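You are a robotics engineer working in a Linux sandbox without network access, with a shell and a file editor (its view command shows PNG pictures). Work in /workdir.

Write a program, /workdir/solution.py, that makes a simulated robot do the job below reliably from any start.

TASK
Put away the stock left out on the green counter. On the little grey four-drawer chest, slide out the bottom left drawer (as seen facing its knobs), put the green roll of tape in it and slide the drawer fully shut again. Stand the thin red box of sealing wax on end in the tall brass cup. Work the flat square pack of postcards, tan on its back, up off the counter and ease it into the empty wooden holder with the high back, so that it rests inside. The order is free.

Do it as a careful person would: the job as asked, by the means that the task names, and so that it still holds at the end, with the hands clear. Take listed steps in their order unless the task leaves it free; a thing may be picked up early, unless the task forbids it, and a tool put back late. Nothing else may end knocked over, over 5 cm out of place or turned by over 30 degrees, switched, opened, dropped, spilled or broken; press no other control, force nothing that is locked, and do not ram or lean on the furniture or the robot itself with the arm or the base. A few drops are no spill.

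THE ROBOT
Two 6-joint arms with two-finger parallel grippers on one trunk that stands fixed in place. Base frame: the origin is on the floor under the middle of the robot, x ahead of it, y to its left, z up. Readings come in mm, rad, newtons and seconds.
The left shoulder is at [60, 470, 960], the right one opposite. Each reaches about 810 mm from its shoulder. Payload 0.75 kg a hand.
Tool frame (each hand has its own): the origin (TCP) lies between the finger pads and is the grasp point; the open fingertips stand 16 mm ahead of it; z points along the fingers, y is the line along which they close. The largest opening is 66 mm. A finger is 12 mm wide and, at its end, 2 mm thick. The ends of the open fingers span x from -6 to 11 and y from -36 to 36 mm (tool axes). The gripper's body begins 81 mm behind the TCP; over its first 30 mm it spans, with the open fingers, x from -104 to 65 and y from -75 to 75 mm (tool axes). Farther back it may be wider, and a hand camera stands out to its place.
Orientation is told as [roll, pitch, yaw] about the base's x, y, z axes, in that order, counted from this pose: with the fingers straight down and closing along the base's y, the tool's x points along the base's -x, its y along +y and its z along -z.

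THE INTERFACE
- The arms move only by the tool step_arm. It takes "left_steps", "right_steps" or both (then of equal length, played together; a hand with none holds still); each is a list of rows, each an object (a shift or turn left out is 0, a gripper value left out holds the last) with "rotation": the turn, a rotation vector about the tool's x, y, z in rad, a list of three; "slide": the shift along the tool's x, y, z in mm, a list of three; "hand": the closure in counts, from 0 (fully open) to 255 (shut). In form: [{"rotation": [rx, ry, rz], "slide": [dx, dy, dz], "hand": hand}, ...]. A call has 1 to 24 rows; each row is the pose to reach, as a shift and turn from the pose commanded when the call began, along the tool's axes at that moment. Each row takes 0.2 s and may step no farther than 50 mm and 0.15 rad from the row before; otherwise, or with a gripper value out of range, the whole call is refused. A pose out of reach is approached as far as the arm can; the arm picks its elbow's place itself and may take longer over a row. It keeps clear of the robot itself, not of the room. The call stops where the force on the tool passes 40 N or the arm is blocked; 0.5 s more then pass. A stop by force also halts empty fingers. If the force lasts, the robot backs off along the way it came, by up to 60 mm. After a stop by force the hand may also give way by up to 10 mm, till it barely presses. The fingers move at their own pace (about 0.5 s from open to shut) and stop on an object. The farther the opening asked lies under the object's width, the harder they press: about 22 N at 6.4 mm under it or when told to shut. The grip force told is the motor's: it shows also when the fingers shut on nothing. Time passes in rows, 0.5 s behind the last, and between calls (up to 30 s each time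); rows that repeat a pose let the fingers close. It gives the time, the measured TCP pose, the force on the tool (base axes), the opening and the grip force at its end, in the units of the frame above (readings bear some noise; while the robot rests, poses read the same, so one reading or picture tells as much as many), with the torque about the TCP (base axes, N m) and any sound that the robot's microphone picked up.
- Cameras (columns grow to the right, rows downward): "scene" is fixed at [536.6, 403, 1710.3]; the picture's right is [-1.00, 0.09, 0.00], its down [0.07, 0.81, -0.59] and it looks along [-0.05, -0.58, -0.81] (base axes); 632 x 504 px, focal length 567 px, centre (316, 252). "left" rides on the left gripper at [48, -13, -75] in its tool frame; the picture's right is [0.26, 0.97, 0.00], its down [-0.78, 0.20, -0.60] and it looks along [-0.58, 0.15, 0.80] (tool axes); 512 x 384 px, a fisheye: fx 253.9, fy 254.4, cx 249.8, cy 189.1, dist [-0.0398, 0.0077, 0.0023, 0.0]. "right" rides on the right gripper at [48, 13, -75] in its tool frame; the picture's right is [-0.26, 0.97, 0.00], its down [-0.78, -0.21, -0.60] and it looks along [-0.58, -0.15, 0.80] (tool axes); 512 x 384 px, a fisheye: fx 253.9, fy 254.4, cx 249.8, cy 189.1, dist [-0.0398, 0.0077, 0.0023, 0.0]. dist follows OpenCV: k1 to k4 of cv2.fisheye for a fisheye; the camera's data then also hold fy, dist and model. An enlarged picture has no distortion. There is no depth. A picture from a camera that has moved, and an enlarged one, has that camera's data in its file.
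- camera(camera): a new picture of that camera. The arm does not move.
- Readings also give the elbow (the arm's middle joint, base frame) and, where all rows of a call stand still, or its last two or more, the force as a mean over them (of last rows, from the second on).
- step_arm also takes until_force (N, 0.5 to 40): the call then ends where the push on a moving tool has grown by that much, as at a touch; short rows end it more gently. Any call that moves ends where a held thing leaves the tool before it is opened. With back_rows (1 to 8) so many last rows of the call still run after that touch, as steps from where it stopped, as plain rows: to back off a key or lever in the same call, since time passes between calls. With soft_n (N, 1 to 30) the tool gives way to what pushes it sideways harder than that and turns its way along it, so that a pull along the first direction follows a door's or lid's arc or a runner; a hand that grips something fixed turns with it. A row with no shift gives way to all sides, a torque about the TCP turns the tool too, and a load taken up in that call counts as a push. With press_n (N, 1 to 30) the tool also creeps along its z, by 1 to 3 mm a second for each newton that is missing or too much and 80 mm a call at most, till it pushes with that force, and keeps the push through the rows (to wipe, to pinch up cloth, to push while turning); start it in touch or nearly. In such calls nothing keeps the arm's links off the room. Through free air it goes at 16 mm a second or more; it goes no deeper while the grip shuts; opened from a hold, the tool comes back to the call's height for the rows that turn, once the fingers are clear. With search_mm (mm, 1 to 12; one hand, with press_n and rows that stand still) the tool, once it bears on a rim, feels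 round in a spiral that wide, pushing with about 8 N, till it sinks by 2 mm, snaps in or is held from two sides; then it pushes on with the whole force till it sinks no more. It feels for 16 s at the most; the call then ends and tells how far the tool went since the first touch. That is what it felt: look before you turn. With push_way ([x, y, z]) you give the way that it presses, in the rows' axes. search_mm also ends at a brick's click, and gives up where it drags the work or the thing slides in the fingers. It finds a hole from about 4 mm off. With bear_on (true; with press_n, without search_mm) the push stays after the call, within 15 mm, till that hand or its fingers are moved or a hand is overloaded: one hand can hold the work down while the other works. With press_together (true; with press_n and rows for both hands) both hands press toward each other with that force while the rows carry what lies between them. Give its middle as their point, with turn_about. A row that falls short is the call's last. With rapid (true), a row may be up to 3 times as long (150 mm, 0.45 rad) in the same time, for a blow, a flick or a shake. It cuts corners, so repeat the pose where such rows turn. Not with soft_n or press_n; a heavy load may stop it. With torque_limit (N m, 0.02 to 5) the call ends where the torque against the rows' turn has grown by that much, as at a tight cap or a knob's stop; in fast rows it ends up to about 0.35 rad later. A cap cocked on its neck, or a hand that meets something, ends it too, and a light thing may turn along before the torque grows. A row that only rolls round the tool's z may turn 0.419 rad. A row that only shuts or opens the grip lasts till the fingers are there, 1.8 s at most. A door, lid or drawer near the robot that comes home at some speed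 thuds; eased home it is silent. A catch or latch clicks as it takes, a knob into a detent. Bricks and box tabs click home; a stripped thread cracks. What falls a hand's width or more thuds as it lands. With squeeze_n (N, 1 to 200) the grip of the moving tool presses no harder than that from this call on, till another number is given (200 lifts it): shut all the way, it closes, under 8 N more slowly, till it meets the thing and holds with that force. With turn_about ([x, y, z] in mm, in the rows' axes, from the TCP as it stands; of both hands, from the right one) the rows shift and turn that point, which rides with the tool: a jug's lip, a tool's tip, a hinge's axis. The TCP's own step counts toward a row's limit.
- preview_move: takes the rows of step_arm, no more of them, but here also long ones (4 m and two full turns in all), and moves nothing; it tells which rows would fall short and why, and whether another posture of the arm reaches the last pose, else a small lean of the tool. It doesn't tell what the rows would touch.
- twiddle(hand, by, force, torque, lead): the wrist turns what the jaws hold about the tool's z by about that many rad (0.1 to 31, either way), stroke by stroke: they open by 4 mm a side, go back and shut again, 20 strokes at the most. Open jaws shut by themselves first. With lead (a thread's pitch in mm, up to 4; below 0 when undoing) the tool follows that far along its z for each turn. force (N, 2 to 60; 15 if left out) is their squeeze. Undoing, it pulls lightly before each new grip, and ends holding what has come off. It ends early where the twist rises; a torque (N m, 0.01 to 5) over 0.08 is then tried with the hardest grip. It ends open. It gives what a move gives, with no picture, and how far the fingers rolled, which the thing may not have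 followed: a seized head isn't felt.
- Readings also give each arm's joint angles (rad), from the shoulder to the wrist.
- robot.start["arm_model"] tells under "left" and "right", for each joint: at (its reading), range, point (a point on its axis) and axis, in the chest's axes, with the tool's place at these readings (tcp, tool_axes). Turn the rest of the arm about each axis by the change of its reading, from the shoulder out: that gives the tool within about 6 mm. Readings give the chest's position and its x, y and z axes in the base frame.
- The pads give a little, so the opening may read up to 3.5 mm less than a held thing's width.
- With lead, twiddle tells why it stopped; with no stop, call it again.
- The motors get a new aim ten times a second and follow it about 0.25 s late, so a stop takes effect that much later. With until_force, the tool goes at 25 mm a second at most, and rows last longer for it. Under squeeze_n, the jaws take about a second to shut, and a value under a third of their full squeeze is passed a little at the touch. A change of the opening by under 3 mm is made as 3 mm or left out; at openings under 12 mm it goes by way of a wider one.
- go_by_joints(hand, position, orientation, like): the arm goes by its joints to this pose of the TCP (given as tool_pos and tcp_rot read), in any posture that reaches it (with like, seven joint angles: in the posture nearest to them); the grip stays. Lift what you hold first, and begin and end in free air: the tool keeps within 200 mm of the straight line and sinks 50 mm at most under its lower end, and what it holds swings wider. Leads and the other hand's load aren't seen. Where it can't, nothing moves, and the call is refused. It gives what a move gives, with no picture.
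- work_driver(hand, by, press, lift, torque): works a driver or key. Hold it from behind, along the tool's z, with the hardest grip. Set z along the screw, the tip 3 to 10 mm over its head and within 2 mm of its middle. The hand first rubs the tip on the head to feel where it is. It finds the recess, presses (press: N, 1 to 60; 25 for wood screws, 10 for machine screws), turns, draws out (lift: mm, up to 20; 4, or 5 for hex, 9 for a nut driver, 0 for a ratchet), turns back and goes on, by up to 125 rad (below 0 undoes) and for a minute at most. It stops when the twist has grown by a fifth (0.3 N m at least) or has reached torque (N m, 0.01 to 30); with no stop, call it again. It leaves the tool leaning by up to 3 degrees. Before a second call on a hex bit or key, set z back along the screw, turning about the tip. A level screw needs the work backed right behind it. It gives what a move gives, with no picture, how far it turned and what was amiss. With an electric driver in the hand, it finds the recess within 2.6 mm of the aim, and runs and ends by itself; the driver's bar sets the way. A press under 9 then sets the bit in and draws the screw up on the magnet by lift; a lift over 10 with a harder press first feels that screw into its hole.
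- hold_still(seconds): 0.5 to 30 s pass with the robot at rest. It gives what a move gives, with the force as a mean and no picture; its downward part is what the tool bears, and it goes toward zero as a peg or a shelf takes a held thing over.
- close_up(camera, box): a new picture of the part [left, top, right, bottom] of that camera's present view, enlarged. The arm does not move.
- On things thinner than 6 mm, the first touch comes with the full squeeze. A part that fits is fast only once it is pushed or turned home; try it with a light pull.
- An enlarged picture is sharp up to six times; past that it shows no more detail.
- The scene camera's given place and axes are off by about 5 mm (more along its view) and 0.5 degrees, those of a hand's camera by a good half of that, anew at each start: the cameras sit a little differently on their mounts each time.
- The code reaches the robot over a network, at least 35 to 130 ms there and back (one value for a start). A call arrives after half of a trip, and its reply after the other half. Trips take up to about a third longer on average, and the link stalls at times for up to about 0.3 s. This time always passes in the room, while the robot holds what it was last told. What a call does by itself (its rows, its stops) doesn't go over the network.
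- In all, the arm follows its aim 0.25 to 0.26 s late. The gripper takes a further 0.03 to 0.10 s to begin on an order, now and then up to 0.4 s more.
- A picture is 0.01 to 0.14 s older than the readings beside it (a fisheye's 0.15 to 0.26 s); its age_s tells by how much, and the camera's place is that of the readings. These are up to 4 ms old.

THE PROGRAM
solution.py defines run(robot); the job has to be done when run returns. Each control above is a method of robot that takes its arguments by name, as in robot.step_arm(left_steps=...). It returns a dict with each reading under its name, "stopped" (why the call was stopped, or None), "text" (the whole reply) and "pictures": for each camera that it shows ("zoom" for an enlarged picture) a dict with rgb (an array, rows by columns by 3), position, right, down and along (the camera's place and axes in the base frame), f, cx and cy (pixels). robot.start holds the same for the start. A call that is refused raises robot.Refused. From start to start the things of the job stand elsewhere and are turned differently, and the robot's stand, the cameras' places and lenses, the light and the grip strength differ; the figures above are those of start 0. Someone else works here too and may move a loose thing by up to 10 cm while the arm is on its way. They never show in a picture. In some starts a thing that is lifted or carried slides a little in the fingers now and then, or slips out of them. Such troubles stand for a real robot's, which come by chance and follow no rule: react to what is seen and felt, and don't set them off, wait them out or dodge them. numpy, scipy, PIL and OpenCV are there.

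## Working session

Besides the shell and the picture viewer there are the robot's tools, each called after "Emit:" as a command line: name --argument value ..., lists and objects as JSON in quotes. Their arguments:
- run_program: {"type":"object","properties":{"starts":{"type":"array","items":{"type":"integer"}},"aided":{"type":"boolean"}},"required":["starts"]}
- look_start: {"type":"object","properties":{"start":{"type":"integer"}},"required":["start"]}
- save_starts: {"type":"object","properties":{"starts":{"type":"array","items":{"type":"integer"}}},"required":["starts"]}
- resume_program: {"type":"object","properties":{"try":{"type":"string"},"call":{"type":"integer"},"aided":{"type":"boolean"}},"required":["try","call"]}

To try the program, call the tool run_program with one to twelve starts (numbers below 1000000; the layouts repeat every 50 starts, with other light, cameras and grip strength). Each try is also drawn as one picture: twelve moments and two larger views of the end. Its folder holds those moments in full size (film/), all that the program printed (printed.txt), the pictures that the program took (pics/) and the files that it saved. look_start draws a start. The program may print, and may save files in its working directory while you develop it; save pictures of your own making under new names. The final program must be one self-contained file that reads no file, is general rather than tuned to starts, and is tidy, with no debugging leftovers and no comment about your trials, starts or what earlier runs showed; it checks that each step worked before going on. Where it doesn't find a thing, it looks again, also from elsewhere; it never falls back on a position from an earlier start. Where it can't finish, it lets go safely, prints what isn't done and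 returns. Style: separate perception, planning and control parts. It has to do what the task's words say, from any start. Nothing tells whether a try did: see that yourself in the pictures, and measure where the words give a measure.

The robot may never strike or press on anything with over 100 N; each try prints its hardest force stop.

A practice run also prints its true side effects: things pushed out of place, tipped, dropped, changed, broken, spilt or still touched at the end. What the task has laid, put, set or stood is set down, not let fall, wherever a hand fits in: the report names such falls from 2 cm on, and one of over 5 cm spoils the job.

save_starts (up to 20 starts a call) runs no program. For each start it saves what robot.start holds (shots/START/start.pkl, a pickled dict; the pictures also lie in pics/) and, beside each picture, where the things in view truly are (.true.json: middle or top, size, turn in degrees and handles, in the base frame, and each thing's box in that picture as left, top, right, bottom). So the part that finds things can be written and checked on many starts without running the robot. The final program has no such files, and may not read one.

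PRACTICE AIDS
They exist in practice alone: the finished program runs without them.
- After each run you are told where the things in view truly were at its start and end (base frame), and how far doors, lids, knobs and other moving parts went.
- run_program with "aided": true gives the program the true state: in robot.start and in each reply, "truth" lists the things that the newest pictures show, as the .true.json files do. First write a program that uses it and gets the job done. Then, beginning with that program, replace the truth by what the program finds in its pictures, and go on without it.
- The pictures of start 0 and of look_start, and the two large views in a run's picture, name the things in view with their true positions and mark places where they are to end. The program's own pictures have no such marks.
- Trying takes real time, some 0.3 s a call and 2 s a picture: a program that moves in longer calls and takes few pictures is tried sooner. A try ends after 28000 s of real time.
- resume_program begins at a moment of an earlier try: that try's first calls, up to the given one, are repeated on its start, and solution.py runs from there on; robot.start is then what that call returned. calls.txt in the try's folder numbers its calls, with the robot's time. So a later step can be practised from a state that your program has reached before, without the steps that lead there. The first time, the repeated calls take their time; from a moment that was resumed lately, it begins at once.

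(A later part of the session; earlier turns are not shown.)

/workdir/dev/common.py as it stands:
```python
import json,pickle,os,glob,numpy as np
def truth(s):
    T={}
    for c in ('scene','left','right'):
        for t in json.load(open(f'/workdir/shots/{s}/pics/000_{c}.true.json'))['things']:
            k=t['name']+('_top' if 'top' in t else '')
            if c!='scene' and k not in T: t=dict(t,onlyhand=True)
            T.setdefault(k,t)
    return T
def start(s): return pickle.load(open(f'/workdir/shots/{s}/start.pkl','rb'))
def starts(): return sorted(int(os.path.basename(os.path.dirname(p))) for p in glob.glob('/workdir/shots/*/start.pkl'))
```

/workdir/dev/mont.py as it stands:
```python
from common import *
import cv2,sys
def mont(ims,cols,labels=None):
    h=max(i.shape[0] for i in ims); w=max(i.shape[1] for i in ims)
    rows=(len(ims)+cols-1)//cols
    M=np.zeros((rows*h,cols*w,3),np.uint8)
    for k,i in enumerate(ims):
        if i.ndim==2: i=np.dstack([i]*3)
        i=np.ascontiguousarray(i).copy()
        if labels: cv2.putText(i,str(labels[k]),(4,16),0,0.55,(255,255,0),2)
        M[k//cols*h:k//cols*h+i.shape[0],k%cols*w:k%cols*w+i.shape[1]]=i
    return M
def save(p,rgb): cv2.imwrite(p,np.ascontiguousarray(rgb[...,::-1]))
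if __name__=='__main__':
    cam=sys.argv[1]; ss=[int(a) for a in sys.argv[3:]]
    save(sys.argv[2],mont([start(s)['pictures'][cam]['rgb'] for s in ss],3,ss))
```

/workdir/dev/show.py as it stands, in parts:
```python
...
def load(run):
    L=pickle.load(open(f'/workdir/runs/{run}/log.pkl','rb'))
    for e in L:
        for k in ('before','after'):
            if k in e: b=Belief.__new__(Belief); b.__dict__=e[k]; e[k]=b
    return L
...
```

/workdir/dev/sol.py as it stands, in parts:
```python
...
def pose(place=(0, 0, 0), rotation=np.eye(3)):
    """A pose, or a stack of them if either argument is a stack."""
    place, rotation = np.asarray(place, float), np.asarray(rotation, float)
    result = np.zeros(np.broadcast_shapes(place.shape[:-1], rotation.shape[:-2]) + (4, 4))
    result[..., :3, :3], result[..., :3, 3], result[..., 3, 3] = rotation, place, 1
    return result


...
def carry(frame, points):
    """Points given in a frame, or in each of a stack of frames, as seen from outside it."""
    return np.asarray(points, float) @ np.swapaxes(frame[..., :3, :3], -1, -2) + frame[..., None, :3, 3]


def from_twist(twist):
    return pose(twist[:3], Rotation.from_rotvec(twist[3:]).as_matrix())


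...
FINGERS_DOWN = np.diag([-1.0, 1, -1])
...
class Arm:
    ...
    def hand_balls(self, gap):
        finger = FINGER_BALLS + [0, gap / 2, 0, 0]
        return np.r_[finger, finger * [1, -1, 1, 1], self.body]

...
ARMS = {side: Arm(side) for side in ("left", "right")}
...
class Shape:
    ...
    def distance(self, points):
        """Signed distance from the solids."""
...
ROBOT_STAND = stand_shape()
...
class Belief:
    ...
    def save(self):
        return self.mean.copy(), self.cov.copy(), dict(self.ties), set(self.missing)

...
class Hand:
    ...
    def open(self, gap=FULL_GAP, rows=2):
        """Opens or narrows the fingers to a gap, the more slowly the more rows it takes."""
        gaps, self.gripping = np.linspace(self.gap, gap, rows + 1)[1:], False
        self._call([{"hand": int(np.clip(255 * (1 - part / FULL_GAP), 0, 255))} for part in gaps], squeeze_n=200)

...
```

```bash
cd /workdir/dev; ./py - <<'E'
from dv import *
ims=[cv2.imread(f'/workdir/runs/019_start132/film/{n}.png')[...,::-1] for n in ('08_296s','09_360s')]+[cv2.imread(f'/workdir/runs/019_start131/film/{n}.png')[...,::-1] for n in ('02_52s','03_78s')]
print(ims[0].shape)
save('/tmp/o.png',mont(ims,2,list('abcd')))
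E
cat py; sed -n 1,200p parts/p2_models.py
```

```text
(400, 640, 3)
#!/bin/bash
PYTHONPATH=$PYTHONPATH:/workdir/dev OMP_NUM_THREADS=1 OPENBLAS_NUM_THREADS=1 python3 "$@" 2>&1 | sed -u 's/np.float[0-9]*(\([^)]*\))/\1/g'
# ======================================================================================================
# Models: the robot
# ======================================================================================================

FINGERS_DOWN = np.diag([-1.0, 1, -1])
WRIST_TO_TOOL = np.array([[0.0, 0, 1], [0, 1, 0], [-1, 0, 0]])
UPPER_ARM, FOREARM, HAND_LENGTH = np.array([60.0, 0, 300]), 300.0, 199.8
# The elbow is kept bent: near full stretch the joints' friction reads as a force that stops the arm.
JOINT_LOW = np.array([-2.95, -1.7, 0.72, -2.95, 0.2, -2.95])
JOINT_HIGH = np.array([2.95, 1.15, 3.0, 2.95, 2.12, 2.95])
FULL_GAP = 66.0
FINGERTIP = 16.0

# Sections through a finger: z, least and greatest x, least and greatest distance from the pad's plane.
FINGER = np.array([[16, -1.5, 9, 0, 2.5], [-17, -12.5, 15.5, 2, 15], [-32, -18, 18, 4, 21.5],
                   [-37, -20, 21.5, 5, 31], [-50, -25, 24, 6, 31], [-81, -30, 20, 8, 33]])


def aim(heading, pitch, roll=0):
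    """Tool turned to a heading, pitched below the horizon and rolled from camera-below, all in degrees."""
    return spin(2, heading) @ spin(1, np.asarray(pitch) - 90) @ pose(rotation=FINGERS_DOWN) @ spin(2, roll)


def finger_balls():
    balls = []
    for z in (14.5, 11, 7, 2, -4, -11, -19, -29, -41, -55, -70):
        x0, x1, y0, y1 = (np.interp(-z, -FINGER[:, 0], column) for column in FINGER.T[1:])
        radius = (y1 - y0) / 2
        balls += [(x, y0 + radius, z, radius) for x in np.linspace(x0 + 0.7 * radius, x1 - 0.7 * radius, 3)]
    return np.array(balls)


FINGER_BALLS = finger_balls()


class Arm:
    """Kinematics and bulk of one arm. The methods take stacks of joint angles or poses, too."""

    def __init__(self, side):
        self.sign = 1 if side == "right" else -1
        self.shoulder = np.array([60.0, -470 * self.sign, 960])
        right, along = unit(np.array([-0.256 * self.sign, 0.967, 0])), np.array([-0.576, -0.153 * self.sign, 0.803])
        down = unit(np.cross(along, right))
        self.camera = pose((48, 13 * self.sign, -75), np.c_[right, down, np.cross(right, down)])
        self.body = np.array([(0, y, -97, 26) for y in (-55, -28, 0, 28, 55)]
                             + [(-45, 0, -115, 20), (-82, 0, -107, 33), (48, 13 * self.sign, -90, 20),
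                                (0, 0, -135, 32), (0, 0, -170, 35), (0, 0, -200, 42)], float)

    def from_reading(self, angles):
        return np.array(angles)[[0, 1, 3, 4, 5, 6]] * [self.sign, 1, 1, self.sign, 1, self.sign]

    def chain(self, q):
        """Elbow, wrist, tool pose and the six joint axes."""
        waist = turn(2, q[..., 0])
        upper = waist @ turn(1, q[..., 1])
        fore = upper @ turn(1, q[..., 2] - np.pi / 2) @ turn(0, q[..., 3])
        hand = fore @ turn(1, q[..., 4])
        elbow = self.shoulder + upper @ UPPER_ARM
        wrist = elbow + fore[..., 0] * FOREARM
        tool = pose(wrist + hand[..., 0] * HAND_LENGTH, hand @ turn(0, q[..., 5]) @ WRIST_TO_TOOL)
        return elbow, wrist, tool, (waist[..., 2], waist[..., 1], waist[..., 1], fore[..., 0], fore[..., 1], hand[..., 0])

    def tool(self, q):
        return self.chain(q)[2]

    def jacobian(self, q):
        """The tool's twist about the base's origin for each joint."""
        elbow, wrist, _, axes = self.chain(q)
        pivots = [self.shoulder, self.shoulder, elbow, wrist, wrist, wrist]
        return np.c_[np.cross(pivots, axes), axes].T

    def solve(self, tool):
        """Joint angles for a tool pose, elbow up and wrist bent down; out of reach they break the limits."""
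        wrist = tool[..., :3, 3] - tool[..., :3, 2] * HAND_LENGTH - self.shoulder
        upper, crook = length(UPPER_ARM), np.arctan2(UPPER_ARM[0], UPPER_ARM[2])
        bend = np.arccos(np.clip((length(wrist) ** 2 - upper ** 2 - FOREARM ** 2) / (2 * upper * FOREARM), -1, 1))
        waist = np.arctan2(wrist[..., 1], wrist[..., 0])
        lean = (np.arctan2(length(wrist[..., :2]), wrist[..., 2]) - crook
                - np.arctan2(FOREARM * np.sin(bend), upper + FOREARM * np.cos(bend)))
        fore = turn(2, waist) @ turn(1, lean + bend + crook - np.pi / 2)
        rest = np.swapaxes(fore, -1, -2) @ tool[..., :3, :3] @ WRIST_TO_TOOL.T
        return np.stack([waist, lean, bend + crook, np.arctan2(rest[..., 1, 0], -rest[..., 2, 0]),
                         np.arccos(np.clip(rest[..., 0, 0], -1, 1)), np.arctan2(rest[..., 0, 1], rest[..., 0, 2])], -1)

    @staticmethod
    def leeway(q):
        """How far the joints are from their nearest limit."""
        return np.minimum(q - JOINT_LOW, JOINT_HIGH - q).min(-1)

    def hand_balls(self, gap):
        finger = FINGER_BALLS + [0, gap / 2, 0, 0]
        return np.r_[finger, finger * [1, -1, 1, 1], self.body]

    def link_balls(self, q):
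        """Centres and radii of balls that cover the upper arm and the forearm."""
        elbow, wrist = (point[..., None, :] for point in self.chain(q)[:2])
        upper, fore = np.linspace(0.5, 0.85, 3)[:, None], np.linspace(0, 0.85, 7)[:, None]
        centres = np.concatenate([self.shoulder + (elbow - self.shoulder) * upper, elbow + (wrist - elbow) * fore], -2)
        return centres, np.array([42.0] * 3 + [50] + [38] * 6)

    def dead_band(self, q):
        """How far the joints rest from their command after moving up and after moving down."""
        elbow, wrist, tool, _ = self.chain(q)
        weights = 0.9 * elbow + 0.7 * wrist + 0.8 * (wrist + 80 * tool[:3, 2]) - 2.4 * self.shoulder
        load = (weights[0] * np.cos(q[0]) + weights[1] * np.sin(q[0])) / 100
        sag = np.array([0, 5.3 + 2.2 * load, 7, 0, 1, 0])
        friction = np.array([3.2, 12.6 + 0.86 * abs(load), 9.5, 4, 4.5, 4])
        return np.array([sag - friction, sag + friction]) / 1000


ARMS = {side: Arm(side) for side in ("left", "right")}
OTHER = {"left": "right", "right": "left"}


# ======================================================================================================
# Models: the things
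# ======================================================================================================

class Shape:
    """A thing in its own frame: solids (boxes, upright tubes) and the edges that show in a picture."""

    def __init__(self):
        self.boxes, self.tubes = np.zeros((0, 2, 3)), []
        self.lines, self.rings, self.walls, self.knobs = [], [], [], []
        self.paint = np.zeros((0, 3))

    def solid(self, low, high):
        self.boxes = np.r_[self.boxes, [[low, high]]]
        return self

    def line(self, *corners):
        self.lines += [(np.array(a, float), np.array(b, float)) for a, b in zip(corners, corners[1:])]
        return self

    def frame(self, x0, x1, y0, y1, z):
        return self.line((x0, y0, z), (x1, y0, z), (x1, y1, z), (x0, y1, z), (x0, y0, z))

    def edges(self, low, high):
        for z in (low[2], high[2]):
            self.frame(low[0], high[0], low[1], high[1], z)
        for x, y in itertools.product((low[0], high[0]), (low[1], high[1])):
            self.line((x, y, low[2]), (x, y, high[2]))
        return self

    def block(self, low, high):
        return self.edges(low, high).solid(low, high)

    def knob(self, centre):
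        self.knobs.append(centre)
        return self.solid(centre - [2.5, 3, 3], centre + [KNOB_OUT, 3, 3])

    def round_solid(self, middle, inner, outer, bottom, top):
        self.tubes.append((np.array(middle, float), inner, outer, bottom, top))
        return self

    def tube(self, inner, outer, bottom, top):
        self.rings += [(outer, bottom), (outer, top)]
        self.walls.append((outer, bottom, top))
        return self.round_solid((0, 0), inner, outer, bottom, top)

    def painted(self, xs, ys, zs):
        """Marks points that show the thing's own colour from any side."""
        self.paint = np.stack(grid(xs, ys, zs), -1).astype(float)
        return self

    def outline(self, eye, step):
        """Points on the edges as seen from the eye, hidden ones included, and the edges' directions."""
        points, ways = [], []
        lines = list(self.lines)
        for radius, bottom, top in self.walls:
            if length(eye[:2]) > radius:
                for angle in np.arctan2(eye[1], eye[0]) + np.array([1, -1]) * np.arccos(radius / length(eye[:2])):
                    foot = radius * turn(2, angle)[:, 0]
                    lines.append((foot + bottom * Z, foot + top * Z))
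        for a, b in lines:
            count = max(1, int(length(b - a) / step))
            points.append(a + (b - a) * ((np.arange(count) + 0.5) / count)[:, None])
            ways.append(np.tile(unit(b - a), (count, 1)))
        circles = [(z * Z, radius, X, Y) for radius, z in self.rings]
        for centre in self.knobs:
            sight = unit((eye - centre) / KNOB_SQUASH)
            across = unit(np.cross(sight, Z))
            circles.append((centre, KNOB_RADIUS, across * KNOB_SQUASH, np.cross(sight, across) * KNOB_SQUASH))
        for centre, radius, u, v in circles:
            angles = np.linspace(0, 2 * np.pi, max(10, int(6.3 * radius / step)), endpoint=False)[:, None]
            points.append(centre + radius * (u * np.cos(angles) + v * np.sin(angles)))
            ways.append(v * np.cos(angles) - u * np.sin(angles))
        return np.concatenate(points), np.concatenate(ways)

    def skin(self):
        return self.outline(np.zeros(3), 7)[0]

    def hides(self, points, eye):
        """Which points the solids cover from the eye."""
        sight = eye - points
        sight = np.where(np.abs(sight) < 1e-6, 1e-6, sight)
        a, b = (self.boxes[:, :1] + 0.4 - points) / sight, (self.boxes[:, 1:] - 0.4 - points) / sight
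        hidden = (np.maximum(np.minimum(a, b).max(-1), 0) < np.minimum(np.maximum(a, b).min(-1), 1)).any(0)
        square = (sight[:, :2] ** 2).sum(1)
```

View /tmp/o.png

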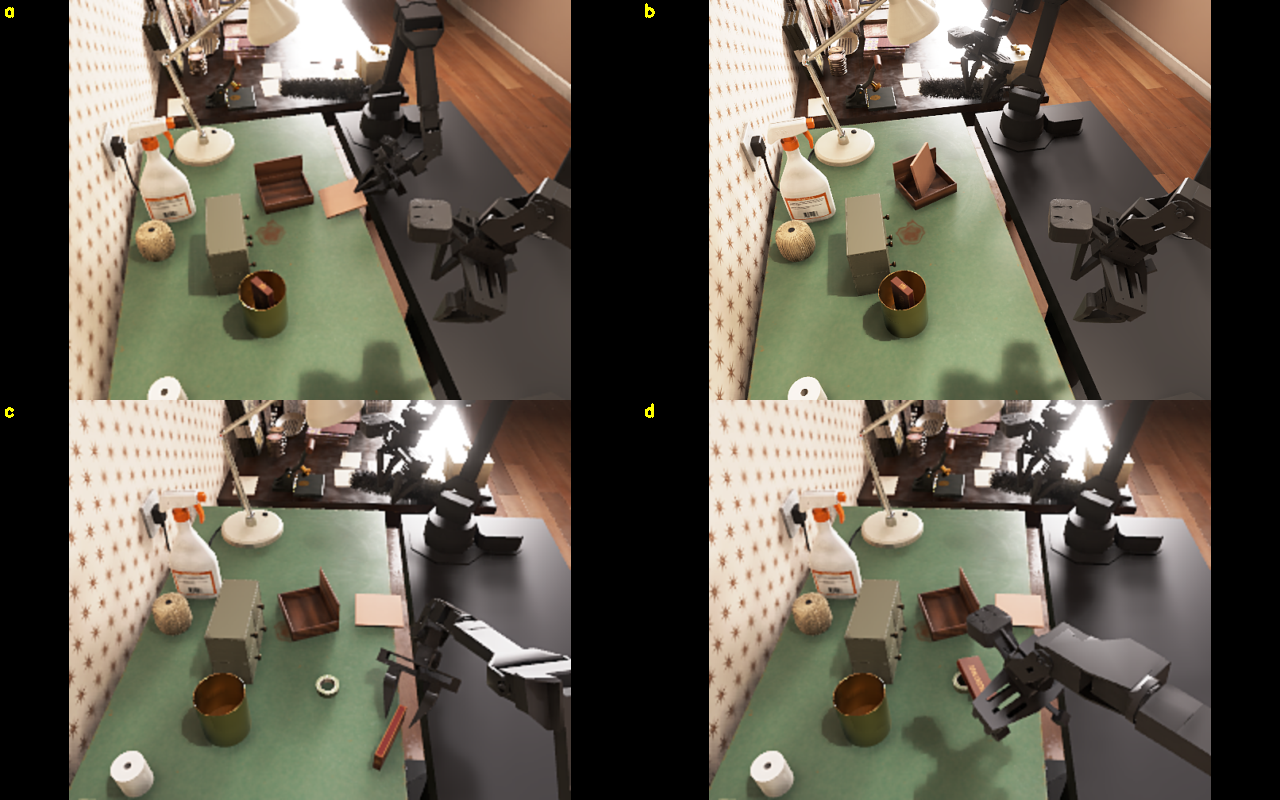

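```bash
cd /workdir/dev; cat harness.py; cat dv.py; sed -n 200,330p parts/p2_models.py
```

```text
# ---- dev harness: logs only
import pickle as _pk, copy as _cp, time as _tm, traceback as _tb
_LOG = []; _TRUTH = {}; _OUT = None
np.set_printoptions(precision=1, suppress=True, linewidth=200)
def say(*a, loud=False):
    global _OUT
    _OUT = _OUT or open('out.txt', 'w')
    print(*a, file=_OUT, flush=True)
    if loud: print(*a)
class _Rec:
    def __init__(s, robot):
        s._r = robot; s.start = robot.start; s.Refused = robot.Refused; s.n = 0; s._note(robot.start)
    def _note(s, r):
        for t in r.get('truth') or []: _TRUTH[t['name'] + ('_top' if 'top' in t else '')] = t
    def __getattr__(s, k):
        def f(**kw):
            r = getattr(s._r, k)(**kw); s.n += 1; s._note(r)
            _LOG.append(dict(kind='call', n=s.n, call=k, kw=kw, r={a: b for a, b in r.items() if a != 'pictures'}))
            if r.get('stopped') or 'out of reach' in r['text'] or 'sound' in r['text'].lower():
                say('  !', s.n, k, r.get('stopped'), [l for l in r['text'].split('\n') if 'reach' in l or 'sound' in l.lower()])
            return r
        return f
_N = {'chest': ('small drawer chest', 67.5), 'holder': ('postcard box', 41.25), 'pack': ('postcard pack', 0), 'wax': ('sealing wax box', 0), 'cup': ('brass cup', 50), 'tape': ('washi tape roll', 0)}
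def _errs(b):
    o = []
    for k, (n, z) in _N.items():
        if b.knows(k) and n in _TRUTH: o.append(f"{k[0:2]}{(carry(b[k], [[0, 0, z]])[0] - _TRUTH[n]['centre']).round().astype(int).tolist()}".replace(' ', ''))
    return ' '.join(o)
_view_init = View.__init__
def _vi(s, camera, picture, belief):
    _view_init(s, camera, picture, belief); s.picture = picture
View.__init__ = _vi
def _wrap_look(name):
    old = getattr(Eyes, name)
    def f(s, views, *a, **k):
        if getattr(s, '_in', 0): return old(s, views, *a, **k)
        b0 = _cp.deepcopy(s.belief); t = _tm.time(); s._in = 1
        try: ev = old(s, views, *a, **k)
        finally: s._in = 0
        n = sum(e['kind'] == 'look' for e in _LOG)
        _LOG.append(dict(kind='look', i=n, fn=name, before=b0, after=_cp.deepcopy(s.belief), pics=[(v.camera, v.picture) for v in views], args=([[tuple(p) for p in x] if name == 'locate' and isinstance(x, list) else x for x in a], k), truth=dict(_TRUTH), tumbled=set(s.tumbled)))
        say(f'look {n} call {s.robot.n} {name}', [v.camera for v in views], f'{_tm.time() - t:.1f}s', {k: round(float(v), 2) for k, v in ev.items()} if isinstance(ev, dict) else ev if name != 'locate' else (a[0], len(a[1]), round(float(ev), 2), str(s.belief.ties[a[0]][1] @ from_twist(s.belief.state(a[0])) @ [0, 0, 0, 1])), s.belief.missing or '', _errs(s.belief))
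        return ev
    setattr(Eyes, name, f)
for _n in ('take_in', 'track', 'locate'):
    if hasattr(Eyes, _n): _wrap_look(_n)
_follow = Hand._follow
def _fo(s, path, gently=True, learn=True):
    try: _follow(s, path, gently, learn)
    finally:
        goal = s.arm.tool(path[-1]); now = s.arm.tool(s.belief.links(s.side))
        say(f'  {s.side[0]} {s.robot.n} rows {len(path)} to', goal[:3, 3], 'err', now[:3, 3] - goal[:3, 3], 'F', np.round(s.reply[s.side + '_ft_force']), 'gap', s.gap, '' if learn else 'touch')
Hand._follow = _fo
_sb = Setback.__init__
def _sbi(s, *a): _sb(s, *a); say('SETBACK', *a)
Setback.__init__ = _sbi
_bp = best_plan
def best_plan(what, merit, bounds, *ch, **kw):
    t = _tm.time(); v = _bp(what, merit, bounds, *ch, **kw); m = merit(*v[:len(ch)], *np.array(v[len(ch):])[:, None])[0]
    say(f'PLAN {what}: {m:.0f}', [x if isinstance(x, str) else round(float(x)) for x in v if not isinstance(x, np.ndarray)], f'{_tm.time() - t:.1f}s'); return v
def _trace(cls, name):
    old = getattr(cls, name)
    def f(s, *a, **k):
        if name not in ('insist', 'holding', 'rest', 'awaits', 'open', 'attempt', 'work', 'withdraw', 'grip', 'take', 'check_load'): say(f'== {name}', *[x if isinstance(x, (str, int, float)) else getattr(x, 'side', '') for x in a], f'(call {s.robot.n})')
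        r = old(s, *a, **k)
        if name == 'shut': say('   gap', s.gap)
        return r
    setattr(cls, name, f)
for _n in ('shut', 'open'): _trace(Hand, _n)
for _n in vars(Job).copy():
    if not _n.startswith('_') and callable(getattr(Job, _n)): _trace(Job, _n)
def _harness(fn):
    def run(robot):
        try: fn(_Rec(robot))
        except Exception as x: say(_tb.format_exc()); print('CRASH', repr(x))
        finally:
            for e in _LOG:
                for k in ('before', 'after'):
                    if k in e: e[k] = e[k].__dict__
            _pk.dump(_LOG, open('log.pkl', 'wb'))
    return run
"""offline helpers"""
import sys,time,pickle; sys.path.insert(0,'/workdir/dev')
from sol import *
from common import truth,start,starts
from mont import mont,save
np.set_printoptions(precision=2,suppress=True,linewidth=170)
NAMES={'chest':('small drawer chest',90,0),'holder':('postcard box',0,0),'pack':('postcard pack',90,3.5),'wax':('sealing wax box',0,23),'cup':('brass cup',0,0),'tape':('washi tape roll',0,7.5)}
def true_poses(tr):
    P={}
    for k,(n,a,z) in NAMES.items():
        t=tr.get(n) or tr.get(n+'_top')
        if t: c=t.get('centre',t.get('top')); P[k]=shift(c[0],c[1],860+z)@spin(2,t['yaw']+a)
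    if 'chest' not in P and 'pack' in P: P['chest']=shift(*(P['pack'][:3,3]+[288,139,-3.5]).round(-1))
    c=P['chest'][:3,3]; P['counter']=shift(c[0]-320,c[1]-560,860); return P
def draw(belief,view,sc=1,names=None):
    im=cv2.resize(view.rgb,None,fx=sc,fy=sc,interpolation=cv2.INTER_CUBIC)
    names=names or belief.things()+([view.camera] if view.camera in ARMS else [])
    for p in sightings(belief,view,names):
        for u in (view.project(p.points)+.5)*sc-.5: cv2.circle(im,tuple(np.round(u).astype(int).tolist()),1,(255,255,0) if p.name in belief.missing else (255,0,255),-1)
    for c in cv2.findContours(view.blind.astype(np.uint8),cv2.RETR_LIST,cv2.CHAIN_APPROX_SIMPLE)[0]: cv2.polylines(im,[((c+.5)*sc).astype(np.int32)],True,(0,160,255),1)
    return im
def boxes(im,view,shape,where,sc=1,col=(255,255,0)):
    for lo,hi in shape.boxes:
        for a,b in Shape().block(lo,hi).lines:
            u=view.project(carry(where,np.linspace(a,b,12)))
            if np.abs(u).max()<3000: cv2.polylines(im,[np.round((u+.5)*sc-.5).astype(np.int32)],False,col,1)
    a=np.linspace(0,6.283,40)
    for m,ri,r,z0,z1 in shape.tubes:
        for z in (z0,z1):
            u=view.project(carry(where,np.c_[m[0]+r*np.cos(a),m[1]+r*np.sin(a),z+0*a]))
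            if np.abs(u).max()<3000: cv2.polylines(im,[np.round((u+.5)*sc-.5).astype(np.int32)],False,col,1)
    return im
        square = (sight[:, :2] ** 2).sum(1)
        for middle, inner, outer, bottom, top in self.tubes:
            flat, radii = points[:, :2] - middle, np.array([[inner + 0.6], [outer - 0.6]])
            mixed = (flat * sight[:, :2]).sum(1)
            root = mixed ** 2 - square * ((flat ** 2).sum(1) - radii ** 2)
            along = (np.multiply.outer([1, -1], np.sqrt(np.maximum(root, 0))) - mixed) / square
            z = points[:, 2] + along * sight[:, 2]
            hidden |= ((root > 0) & (along > 0) & (along < 1) & (z > bottom + 0.3) & (z < top - 0.3)).any((0, 1))
            along = ((bottom + top) / 2 - points[:, 2]) / sight[:, 2]
            radius = length(flat + along[:, None] * sight[:, :2])
            hidden |= (along > 0) & (along < 1) & (radius > radii[0]) & (radius < radii[1])
        return hidden

    def distance(self, points):
        """Signed distance from the solids."""
        excesses = [np.abs(points - (low + high) / 2) - (high - low) / 2 for low, high in self.boxes]
        excesses += [np.stack([np.abs(length(points[..., :2] - middle) - (inner + outer) / 2) - (outer - inner) / 2,
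                               np.abs(points[..., 2] - (bottom + top) / 2) - (top - bottom) / 2], -1)
                     for middle, inner, outer, bottom, top in self.tubes]
        excesses += [length(points - centre)[..., None] - KNOB_RADIUS for centre in self.knobs]
        return np.min([length(np.maximum(e, 0)) + np.minimum(e.max(-1), 0) for e in excesses], axis=0)


COUNTER_TOP = 860.0
COUNTER_DEPTH, COUNTER_WIDTH = 550.0, 1300.0
WAX_HALF = np.array([7.0, 54, 23])
PACK_HALF = np.array([52.5, 50, 3.5])
TAPE_INNER, TAPE_OUTER, TAPE_HALF = 14.6, 21.6, 7.5
CUP_INNER, CUP_OUTER, CUP_FLOOR, CUP_HEIGHT = 40.5, 43.0, 4.0, 100.0
HOLDER_HALF, HOLDER_WALL = np.array([62.5, 52.5]), 4.5
HOLDER_FLOOR, HOLDER_RIM, HOLDER_BACK = 5.0, 30.0, 82.5
CHEST_FRONT = -36.0
KNOB_OUT, KNOB_RADIUS, KNOB_SQUASH = 10.0, 5.8, np.array([0.7, 1, 1])
KNOB = np.array([-KNOB_OUT, 0, 34.5])
DRAWER_SIZE, DRAWER_WALL, DRAWER_FLOOR, DRAWER_RIM, DRAWER_TRAVEL = (66.0, 68.6), 2.0, 8.0, 64.0, 50.0
DRAWER_SHUT = shift(CHEST_FRONT, 38, 0)


def counter_shape():
    """From the top's front right corner: the counter, the wall, the till, the lamp and what else stands there."""
    shape = Shape().frame(0, COUNTER_DEPTH, 0, COUNTER_WIDTH, 0)
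    shape.line((100, 940, 2), (440, 940, 2), (440, 940, 82), (100, 940, 82), (100, 940, 2))
    shape.solid((0, 0, -800), (COUNTER_DEPTH, COUNTER_WIDTH, 0)).solid((560, -300, -100), (700, 1500, 900))
    shape.solid((88, 940, 0), (440, 1280, 115)).solid((330, 960, 100), (435, 1260, 215))
    shape.solid((55, 1060, 20), (88, 1170, 70))
    shape.round_solid((373, 120), 0, 85, 0, 35).solid((350, 110, 30), (458, 130, 330))
    shape.solid((220, 110, 330), (458, 130, 456)).round_solid((188, 120), 0, 38, 395, 456)
    shape.round_solid((168, 120), 0, 60, 345, 395).round_solid((160, 120), 0, 80, 300, 345)
    shape.solid((398, 350, 0), (512, 408, 270))
    return shape.round_solid((487, 480), 0, 42, 0, 70).round_solid((440, 840), 0, 25, 0, 57)


def chest_shape():
    """From the middle of the footprint, knobs toward -x; the bottom left drawer is a thing of its own."""
    front, back = CHEST_FRONT, -CHEST_FRONT
    shape = Shape().edges((front, -78, 0), (back, 78, 135)).painted((-25, 25), (-60, 0, 60), (30, 110))
    shape.solid((front, -78, 0), (back, 2, 135)).solid((front, -78, 65.5), (back, 78, 135))
    shape.solid((front, 74, 0), (back, 78, 135)).solid((back - 4, -78, 0), (back, 78, 135))
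    for y, z in ((-38, 0), (-38, 65.5), (38, 65.5)):
        shape.knob(KNOB + [front, y, z])
    return shape


def drawer_shape():
    """From the foot of the middle of the drawer's face."""
    (x, y), wall, low, high = DRAWER_SIZE, DRAWER_WALL, DRAWER_FLOOR - 3, DRAWER_RIM
    shape = Shape().edges((0, -y / 2, low), (x, y / 2, high)).knob(KNOB)
    shape.solid((0, -y / 2, low), (wall, y / 2, high)).solid((x - wall, -y / 2, low), (x, y / 2, high))
    shape.solid((0, -y / 2, low), (x, wall - y / 2, high)).solid((0, y / 2 - wall, low), (x, y / 2, high))
    return shape.solid((0, -y / 2, low), (x, y / 2, DRAWER_FLOOR))


def holder_shape():
    """From the middle of the footprint, the high back toward +y."""
    (x, y), wall = HOLDER_HALF, HOLDER_WALL
    shape = Shape().frame(-x, x, -y, y, 0).frame(-x, x, y - wall, y, HOLDER_BACK)
    shape.line((-x, y - wall, HOLDER_RIM), (-x, -y, HOLDER_RIM), (x, -y, HOLDER_RIM), (x, y - wall, HOLDER_RIM))
    for side in (-x, x):
        shape.line((side, -y, 0), (side, -y, HOLDER_RIM)).line((side, y, 0), (side, y, HOLDER_BACK))
        shape.line((side, y - wall, HOLDER_RIM), (side, y - wall, HOLDER_BACK))
    shape.solid((-x, -y, 0), (wall - x, y, HOLDER_RIM)).solid((x - wall, -y, 0), (x, y, HOLDER_RIM))
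    shape.solid((-x, -y, 0), (x, wall - y, HOLDER_RIM)).solid((-x, y - wall, 0), (x, y, HOLDER_BACK))
    return shape.solid((-x, -y, 0), (x, y, HOLDER_FLOOR)).painted((-50, -17, 17, 50), (-40, 0, 40), (18,))


def cup_shape():
    shape = Shape().tube(CUP_INNER, CUP_OUTER, 0, CUP_HEIGHT).solid((-30, -30, 0), (30, 30, CUP_FLOOR))
    return shape.painted((-22, 22), (-22, 22), (15, 50, 85))


def tape_shape():
    shape = Shape().tube(TAPE_INNER, TAPE_OUTER, -TAPE_HALF, TAPE_HALF)
    shape.rings += [(TAPE_INNER, -TAPE_HALF), (TAPE_INNER, TAPE_HALF)]
    return shape.painted((-12.8, 12.8), (-12.8, 12.8), (-4, 4))


def finger_shape(gap):
    """The straight edges of both fingers that their own camera sees against the room."""
    shape = Shape()
    corners = np.array([(-23.37, 6.2, -48), (-1.02, 0.14, 14.97), (8.64, 0.61, 16.1), (15.35, 14.58, -17)])
    for sign in (1, -1):
        shape.line(*(corners + [0, gap / 2, 0]) * [1, sign, 1])
    return shape


def stand_shape():
    """In the base frame: the robot's table, its mast and the feet of its arms."""
    shape = Shape().solid((-220, -600, 733), (180, 600, 833)).solid((-150, -40, 800), (-70, 40, 1600))
    for arm in ARMS.values():
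        shape.round_solid(arm.shoulder[:2], 0, 110, 800, 925)
    return shape


ROBOT_STAND = stand_shape()
SHAPES = {
    "counter": counter_shape(), "chest": chest_shape(), "drawer": drawer_shape(), "holder": holder_shape(),
    "cup": cup_shape(), "tape": tape_shape(),
    "wax": Shape().block(-WAX_HALF, WAX_HALF).painted((0,), (-45, -22, 0, 22, 45), (-14, 0, 14)),
    "pack": Shape().block(-PACK_HALF, PACK_HALF).painted((-42, -14, 14, 42), (-40, 0, 40), (0,)),
}
```

```bash
cd /workdir/runs; ls | wc -l; grep -l "left the tool\|slipped out\|slid in" 01[1-9]*/out.txt | while read f; do grep -n "SETBACK.*\(left the tool\|slipped\|slid in\)" $f | while IFS=: read n rest; do ctx=$(head -n $n $f | grep "^==" | tail -n 1); echo "$f:$n $ctx | ${rest:8:60}"; done; done | grep -v "== shut 6"; grep -c "robots body\|robot's body" 01[1-9]*/out.txt | grep -v ":0"
```

```text
60
015_start35/out.txt:85 == lower left cup  (call 65) | the wax has slid in the fingers
017_start11/out.txt:61 == shut 200 (call 54) | the left arm was stopped: stopped in row 6 (left hand): the 
018_start114/out.txt:55 == lower left cup  (call 36) | the wax has slid in the fingers
018_start116/out.txt:87 == put_down left (call 79) | the left arm was stopped: stopped in row 3 (left hand): the 
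018_start119/out.txt:129 == lower right drawer  (call 114) | the tape has slid in the fingers
018_start119/out.txt:143 == lower right drawer  (call 122) | the tape has slid in the fingers
018_start119/out.txt:206 == lower right drawer  (call 176) | the tape has slid in the fingers
019_start131/out.txt:34 == lower left cup  (call 30) | the left arm was stopped: stopped in row 8 (left hand): the 
019_start132/out.txt:205 == let_go right 21.121345581534428 (call 187) | the right arm was stopped: stopped in row 10 (right hand): t
012_start3/out.txt:1
013_start2/out.txt:5
019_start124/out.txt:2
```

```bash
cd /workdir/dev; cat > /tmp/b.py <<'E'
from dv import *
import glob,sys
def commands(run):
    log=pickle.load(open(f'/workdir/runs/{run}/log.pkl','rb')); cmd={}; out=[]
    for e in log:
        if e['kind']!='call': continue
        kw=e['kw']
        if e['call']=='go_by_joints':
            cmd[kw['hand']]=pose(np.array(kw['position']),Rotation.from_euler('xyz',kw['orientation']).as_matrix()@FINGERS_DOWN)
        elif e['call']=='step_arm':
            for s in ARMS:
                rows=kw.get(s+'_steps')
                if rows and 'slide' in rows[0]:
                    T=np.array([cmd[s]@from_twist(np.r_[r['slide'],r['rotation']]) for r in rows]); cmd[s]=T[-1]
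                    out.append((e['n'],s,T,e['r'][s+'_opening'],'robots body' in e['r']['text'],e['r']))
    return out
for run in sorted(glob.glob('/workdir/runs/01[3-9]*')):
    run=run.split('/')[-1]; best=None
    try: cs=commands(run)
    except Exception as x: print(run,x); continue
    for n,s,T,gap,bad,r in cs:
        B=ARMS[s].hand_balls(gap); c=carry(T,B[:,:3]); d=ROBOT_STAND.distance(c)-B[:,3]
        i=np.unravel_index(d.argmin(),d.shape)
        rec=(round(d.min(),1),n,s,B[i[1]],T[i[0]][:3,3],T[i[0]][:3,2],T[i[0]][:3,0])
        if bad: print('   BAD',run,*rec, d.min(1))
        elif best is None or rec[0]<best[0]: best=rec
    if best[0]<30: print(run,*best)
E
./py /tmp/b.py
```

```text
013_start1 12.9 168 right [  0.  55. -97.  26.] [ 225.35 -204.3   874.77] [ 0.88  0.09 -0.47] [ 0.13 -0.99  0.04]
013_start13 13.6 175 right [  0.  55. -97.  26.] [ 274.75 -193.73  872.78] [ 0.79 -0.38 -0.48] [-0.3  -0.92  0.24]
013_start2 -85.3 317 right [   0.    0. -200.   42.] [  20.69 -261.45  938.36] [-0.46  0.84  0.28] [-0.51 -0.51  0.69]
013_start5 11.6 205 right [  0. -55. -97.  26.] [ 266.79 -220.49  866.36] [ 0.85 -0.08 -0.53] [ 0.07  1.   -0.03]
014_start8 [Errno 2] No such file or directory: '/workdir/runs/014_start8/log.pkl'
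015_start18 7.0 223 right [  0. -55. -97.  26.] [ 305.53 -217.96  858.02] [ 0.85 -0.03 -0.53] [0.05 1.   0.01]
015_start2 8.6 169 right [  0.  55. -97.  26.] [ 265.44 -187.95  866.72] [ 0.87 -0.   -0.5 ] [ 0.01 -1.    0.03]
015_start35 7.5 227 right [  0.  55. -97.  26.] [ 304.82 -242.43  864.65] [ 0.87  0.05 -0.49] [ 0.07 -1.    0.02]
015_start5 10.6 175 right [  0.  55. -97.  26.] [ 266.62 -214.33  865.61] [ 0.85 -0.   -0.52] [-0.02 -1.   -0.02]
016_start11 Ran out of input
016_start39 Ran out of input
016_start41 Ran out of input
016_start43 Ran out of input
016_start45 Ran out of input
016_start47 Ran out of input
017_start1 14.4 171 right [  0.  55. -97.  26.] [ 224.6  -198.99  876.84] [ 0.87  0.18 -0.47] [ 0.2  -0.98 -0.  ]
017_start11 13.2 228 right [  0. -55. -97.  26.] [ 262.81 -209.92  867.7 ] [ 0.85  0.01 -0.53] [0.02 1.   0.04]
017_start3 13.8 170 right [  0. -55. -97.  26.] [ 214.46 -146.    874.89] [ 0.88  0.08 -0.48] [-0.06  1.    0.07]
017_start43 12.8 186 right [  0. -55. -97.  26.] [ 210.35 -147.46  871.81] [ 0.87  0.07 -0.49] [-0.08  1.   -0.  ]
017_start6 15.2 184 right [  0.  55. -97.  26.] [ 271.31 -241.82  876.06] [ 0.88  0.03 -0.48] [-0.02 -1.   -0.08]
017_start7 12.7 178 right [  0. -55. -97.  26.] [ 303.05 -214.89  876.24] [ 0.85 -0.31 -0.42] [ 0.27  0.95 -0.16]
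018_start109 13.1 170 right [  0.  55. -97.  26.] [ 221.38 -252.17  871.05] [ 0.87  0.02 -0.5 ] [ 0.02 -1.   -0.  ]
018_start110 10.7 38 left [ -82.    0. -107.   33.] [242.51 191.47 884.2 ] [ 0.77 -0.31 -0.56] [ 0.51 -0.23  0.83]
018_start112 10.2 169 right [  0. -55. -97.  26.] [ 208.8  -150.11  868.  ] [ 0.86  0.04 -0.5 ] [-0.04  1.   -0.  ]
018_start114 11.8 229 right [  0.  55. -97.  26.] [ 270.05 -176.92  868.99] [ 0.86  0.02 -0.51] [ 0.03 -1.    0.02]
018_start115 7.7 172 right [  0. -55. -97.  26.] [ 299.72 -194.07  874.78] [ 0.83 -0.41 -0.39] [ 0.35  0.91 -0.22]
018_start116 16.2 193 right [  0.  55. -97.  26.] [ 223.62 -147.58  880.99] [ 0.89  0.03 -0.45] [ 0.06 -1.    0.05]
018_start117 11.5 184 right [-12.55  36.15 -41.    12.85] [ 221.89 -269.06  867.5 ] [ 0.85 -0.01 -0.52] [ 0.02 -1.    0.04]
018_start119 11.1 232 right [  0.  55. -97.  26.] [ 268.53 -143.66  869.37] [ 0.81 -0.3  -0.5 ] [-0.28 -0.95  0.12]
018_start120 9.8 180 right [  0. -55. -97.  26.] [ 268.4  -203.36  871.43] [ 0.88  0.05 -0.47] [-0.08  1.   -0.05]
018_start121 10.8 171 right [  0. -55. -97.  26.] [ 216.56 -153.72  869.27] [ 0.86 -0.14 -0.49] [ 0.09  0.99 -0.12]
018_start122 14.9 182 right [  0. -55. -97.  26.] [ 265.71 -195.33  877.3 ] [ 0.88  0.03 -0.47] [-0.03  1.    0.02]
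018_start123 9.4 178 right [  0.  55. -97.  26.] [ 252.66 -230.25  863.46] [ 0.84  0.08 -0.53] [ 0.12 -0.99  0.06]
019_start116 14.2 210 right [  0.  55. -97.  26.] [ 227.02 -146.49  879.09] [ 0.89  0.03 -0.45] [ 0.05 -1.    0.05]
019_start124 0.8 178 right [-12.55  36.2  -41.    12.85] [ 207.91 -162.2   855.24] [ 0.84 -0.01 -0.55] [ 0.04 -1.    0.08]
019_start125 7.9 172 right [-12.55 -36.1  -41.    12.85] [ 212.62 -218.29  862.86] [ 0.84 -0.02 -0.54] [0.06 1.   0.07]
019_start126 13.8 196 right [  0. -55. -97.  26.] [ 270.54 -212.05  871.1 ] [ 0.79  0.36 -0.5 ] [-0.3   0.93  0.19]
019_start127 10.0 168 right [  0. -55. -97.  26.] [ 223.24 -226.48  866.88] [ 0.86  0.08 -0.51] [-0.11  0.99 -0.02]
019_start128 8.2 186 right [  0.  55. -97.  26.] [ 224.95 -229.42  864.4 ] [ 0.85 -0.08 -0.51] [-0.12 -0.99 -0.03]
019_start129 7.5 166 right [ 13.28 -36.1  -41.    12.85] [ 216.89 -228.83  861.68] [ 0.84 -0.06 -0.54] [ 0.06  1.   -0.02]
019_start130 12.1 181 right [  0.  55. -97.  26.] [ 228.05 -168.59  870.71] [ 0.83 -0.24 -0.49] [-0.24 -0.97  0.06]
019_start131 13.8 144 right [-12.55 -36.15 -41.    12.85] [ 224.28 -179.85  869.5 ] [ 0.85 -0.09 -0.52] [0.13 0.99 0.04]
019_start132 12.4 168 right [  0. -55. -97.  26.] [ 215.43 -147.93  875.58] [ 0.89  0.05 -0.46] [-0.04  1.    0.02]
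019_start142 11.5 163 right [-12.55  37.55 -41.    12.85] [ 222.76 -140.28  871.39] [ 0.72 -0.49 -0.49] [-0.44 -0.87  0.21]
019_start218 9.2 234 right [  0.  55. -97.  26.] [ 308.65 -213.51  861.05] [ 0.86 -0.03 -0.51] [-0.05 -1.   -0.02]
```

```bash
cd /workdir/dev; cat ../runs/019_start218/printed.txt | head; ./py - <<'E'
from dv import *
log=pickle.load(open('/workdir/runs/019_start218/log.pkl','rb'))
t=[e for e in log if e['kind']=='look'][-1]['truth']
for k,v in t.items(): print(k,str(v)[:330])
E
grep -n "shut_drawer" ../runs/019_start218/out.txt; grep -n "slide_drawer" ../runs/019_start218/out.txt
```

```text
third small drawer {'name': 'third small drawer', 'centre': [653.0, -30.0, 888.0], 'handles': [[610.0, -28.0, 895.0]], 'moves': 'slides', 'axis': [-1.0, 0.05, 0.0], 'now': 1.9, 'shut_open': [0.0, 50.0]}
washi tape roll {'name': 'washi tape roll', 'centre': [656.0, -40.0, 890.0], 'size': [44.0, 42.0, 15.0], 'yaw': -96.0, 'tilt': 90, 'foot_top_z': [860.0, 920.0]}
third small drawer tray_top {'name': 'third small drawer tray', 'top': [654.0, -30.0, 868.0], 'size': [60.0, 56.0], 'yaw': -93.0}
sealing wax box {'name': 'sealing wax box', 'centre': [513.0, 80.0, 918.0], 'size': [14.0, 108.0, 46.0], 'yaw': 65.0, 'tilt': 90, 'foot_top_z': [864.0, 972.0]}
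postcard pack {'name': 'postcard pack', 'centre': [482.0, -304.0, 916.0], 'size': [100.0, 7.0, 105.0], 'yaw': -63.0, 'tilt': 20, 'foot_top_z': [865.0, 966.0]}
postcard box_top {'name': 'postcard box', 'top': [513.0, -289.0, 865.0], 'size': [110.0, 90.0], 'yaw': 117.0}
brass cup {'name': 'brass cup', 'centre': [513.0, 78.0, 910.0], 'size': [86.0, 86.0, 100.0], 'yaw': 166.0, 'tilt': 0, 'foot_top_z': [860.0, 960.0]}
postcard box {'name': 'postcard box', 'centre': [513.0, -289.0, 901.0], 'size': [125.0, 105.0, 82.0], 'yaw': 117.0, 'tilt': 0, 'foot_top_z': [860.0, 942.0]}
second small drawer {'name': 'second small drawer', 'centre': [651.0, -106.0, 953.0], 'handles': [[609.0, -104.0, 960.0]], 'moves': 'slides', 'axis': [-1.0, 0.05, 0.0], 'now': 0.0, 'shut_open': [0.0, 50.0]}
cash key {'name': 'cash key', 'centre': [551.0, 347.0, 965.0], 'handles': [[551.0, 347.0, 969.0]], 'moves': 'slides', 'axis': [0.0, 0.0, -1.0], 'now': -0.0, 'shut_open': [0.0, 3.0]}
first small drawer {'name': 'first small drawer', 'centre': [655.0, -30.0, 953.0], 'handles': [[612.0, -28.0, 960.0]], 'moves': 'slides', 'axis': [-1.0, 0.05, 0.0], 'now': 0.1, 'shut_open': [0.0, 50.0]}
small drawer chest {'name': 'small drawer chest', 'centre': [657.0, -69.0, 927.0], 'size': [156.0, 72.0, 135.0], 'yaw': -93.0, 'tilt': 0, 'foot_top_z': [860.0, 995.0]}
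add key {'name': 'add key', 'centre': [593.0, 347.0, 965.0], 'handles': [[593.0, 347.0, 969.0]], 'moves': 'slides', 'axis': [0.0, 0.0, -1.0], 'now': -0.0, 'shut_open': [0.0, 3.0]}
three key {'name': 'three key', 'centre': [551.0, 392.0, 965.0], 'handles': [[551.0, 392.0, 969.0]], 'moves': 'slides', 'axis': [0.0, 0.0, -1.0], 'now': -0.0, 'shut_open': [0.0, 3.0]}
fourth small drawer {'name': 'fourth small drawer', 'centre': [651.0, -106.0, 888.0], 'handles': [[609.0, -104.0, 895.0]], 'moves': 'slides', 'axis': [-1.0, 0.05, 0.0], 'now': 0.0, 'shut_open': [0.0, 50.0]}
two key {'name': 'two key', 'centre': [551.0, 431.0, 965.0], 'handles': [[551.0, 431.0, 969.0]], 'moves': 'slides', 'axis': [0.0, 0.0, -1.0], 'now': -0.0, 'shut_open': [0.0, 3.0]}
one key {'name': 'one key', 'centre': [551.0, 470.0, 965.0], 'handles': [[551.0, 470.0, 969.0]], 'moves': 'slides', 'axis': [0.0, 0.0, -1.0], 'now': -0.0, 'shut_open': [0.0, 3.0]}
six key {'name': 'six key', 'centre': [593.0, 392.0, 965.0], 'handles': [[593.0, 392.0, 969.0]], 'moves': 'slides', 'axis': [0.0, 0.0, -1.0], 'now': -0.0, 'shut_open': [0.0, 3.0]}
cash drawer {'name': 'cash drawer', 'centre': [533.0, 469.0, 889.0], 'handles': [[390.0, 470.0, 905.0]], 'moves': 'slides', 'axis': [-1.0, 0.0, 0.0], 'now': 0.0, 'shut_open': [0.0, 170.0]}
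four key {'name': 'four key', 'centre': [593.0, 470.0, 965.0], 'handles': [[593.0, 470.0, 969.0]], 'moves': 'slides', 'axis': [0.0, 0.0, -1.0], 'now': -0.0, 'shut_open': [0.0, 3.0]}
zero key {'name': 'zero key', 'centre': [509.0, 470.0, 965.0], 'handles': [[509.0, 470.0, 969.0]], 'moves': 'slides', 'axis': [0.0, 0.0, -1.0], 'now': -0.0, 'shut_open': [0.0, 3.0]}
five key {'name': 'five key', 'centre': [593.0, 431.0, 965.0], 'handles': [[593.0, 431.0, 969.0]], 'moves': 'slides', 'axis': [0.0, 0.0, -1.0], 'now': -0.0, 'shut_open': [0.0, 3.0]}
brass cup_top {'name': 'brass cup', 'top': [513.0, 78.0, 864.0], 'size': [60.0, 60.0], 'yaw': 166.0}
clear key {'name': 'clear key', 'centre': [635.0, 347.0, 965.0], 'handles': [[635.0, 347.0, 969.0]], 'moves': 'slides', 'axis': [0.0, 0.0, -1.0], 'now': -0.0, 'shut_open': [0.0, 3.0]}
nine key {'name': 'nine key', 'centre': [635.0, 392.0, 965.0], 'handles': [[635.0, 392.0, 969.0]], 'moves': 'slides', 'axis': [0.0, 0.0, -1.0], 'now': -0.0, 'shut_open': [0.0, 3.0]}
eight key {'name': 'eight key', 'centre': [635.0, 431.0, 965.0], 'handles': [[635.0, 431.0, 969.0]], 'moves': 'slides', 'axis': [0.0, 0.0, -1.0], 'now': -0.0, 'shut_open': [0.0, 3.0]}
receipt roll {'name': 'receipt roll', 'centre': [770.0, 210.0, 888.0], 'size': [50.0, 50.0, 57.0], 'yaw': -90.0, 'tilt': 0, 'foot_top_z': [860.0, 917.0]}
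two dollar coin {'name': 'two dollar coin', 'centre': [472.0, 372.0, 876.0], 'size': [25.0, 25.0, 2.0], 'yaw': -90.0, 'tilt': 0, 'foot_top_z': [875.0, 877.0]}
ball of twine {'name': 'ball of twine', 'centre': [810.0, -140.0, 895.0], 'size': [73.0, 73.0, 70.0], 'yaw': -90.0, 'tilt': 0, 'foot_top_z': [860.0, 930.0]}
spray bottle {'name': 'spray bottle', 'centre': [780.0, -250.0, 995.0], 'size': [111.0, 58.0, 270.0], 'yaw': 0.0, 'tilt': 0, 'foot_top_z': [860.0, 1130.0]}
spray bottle trigger {'name': 'spray bottle trigger', 'centre': [743.0, -250.0, 1085.0], 'handles': [[736.0, -250.0, 1080.0]], 'moves': 'turns', 'axis': [0.0, -1.0, 0.0], 'pivot': [747.0, -250.0, 1108.0], 'now': -0.0, 'shut_open': [0.0, 20.0]}
desk lamp {'name': 'desk lamp', 'centre': [601.0, -510.0, 1088.0], 'size': [170.0, 374.0, 456.0], 'yaw': -90.0, 'tilt': 0, 'foot_top_z': [860.0, 1316.0]}
desk lamp switch {'name': 'desk lamp switch', 'centre': [673.0, -557.0, 882.0], 'handles': [[673.0, -557.0, 885.0]], 'moves': 'slides', 'axis': [0.0, 0.0, -1.0], 'now': -0.0, 'shut_open': [0.0, 2.0]}
213:== shut_drawer (call 198)
115:== slide_drawer 50.0 (call 107)
214:== slide_drawer 0 (call 198)
```

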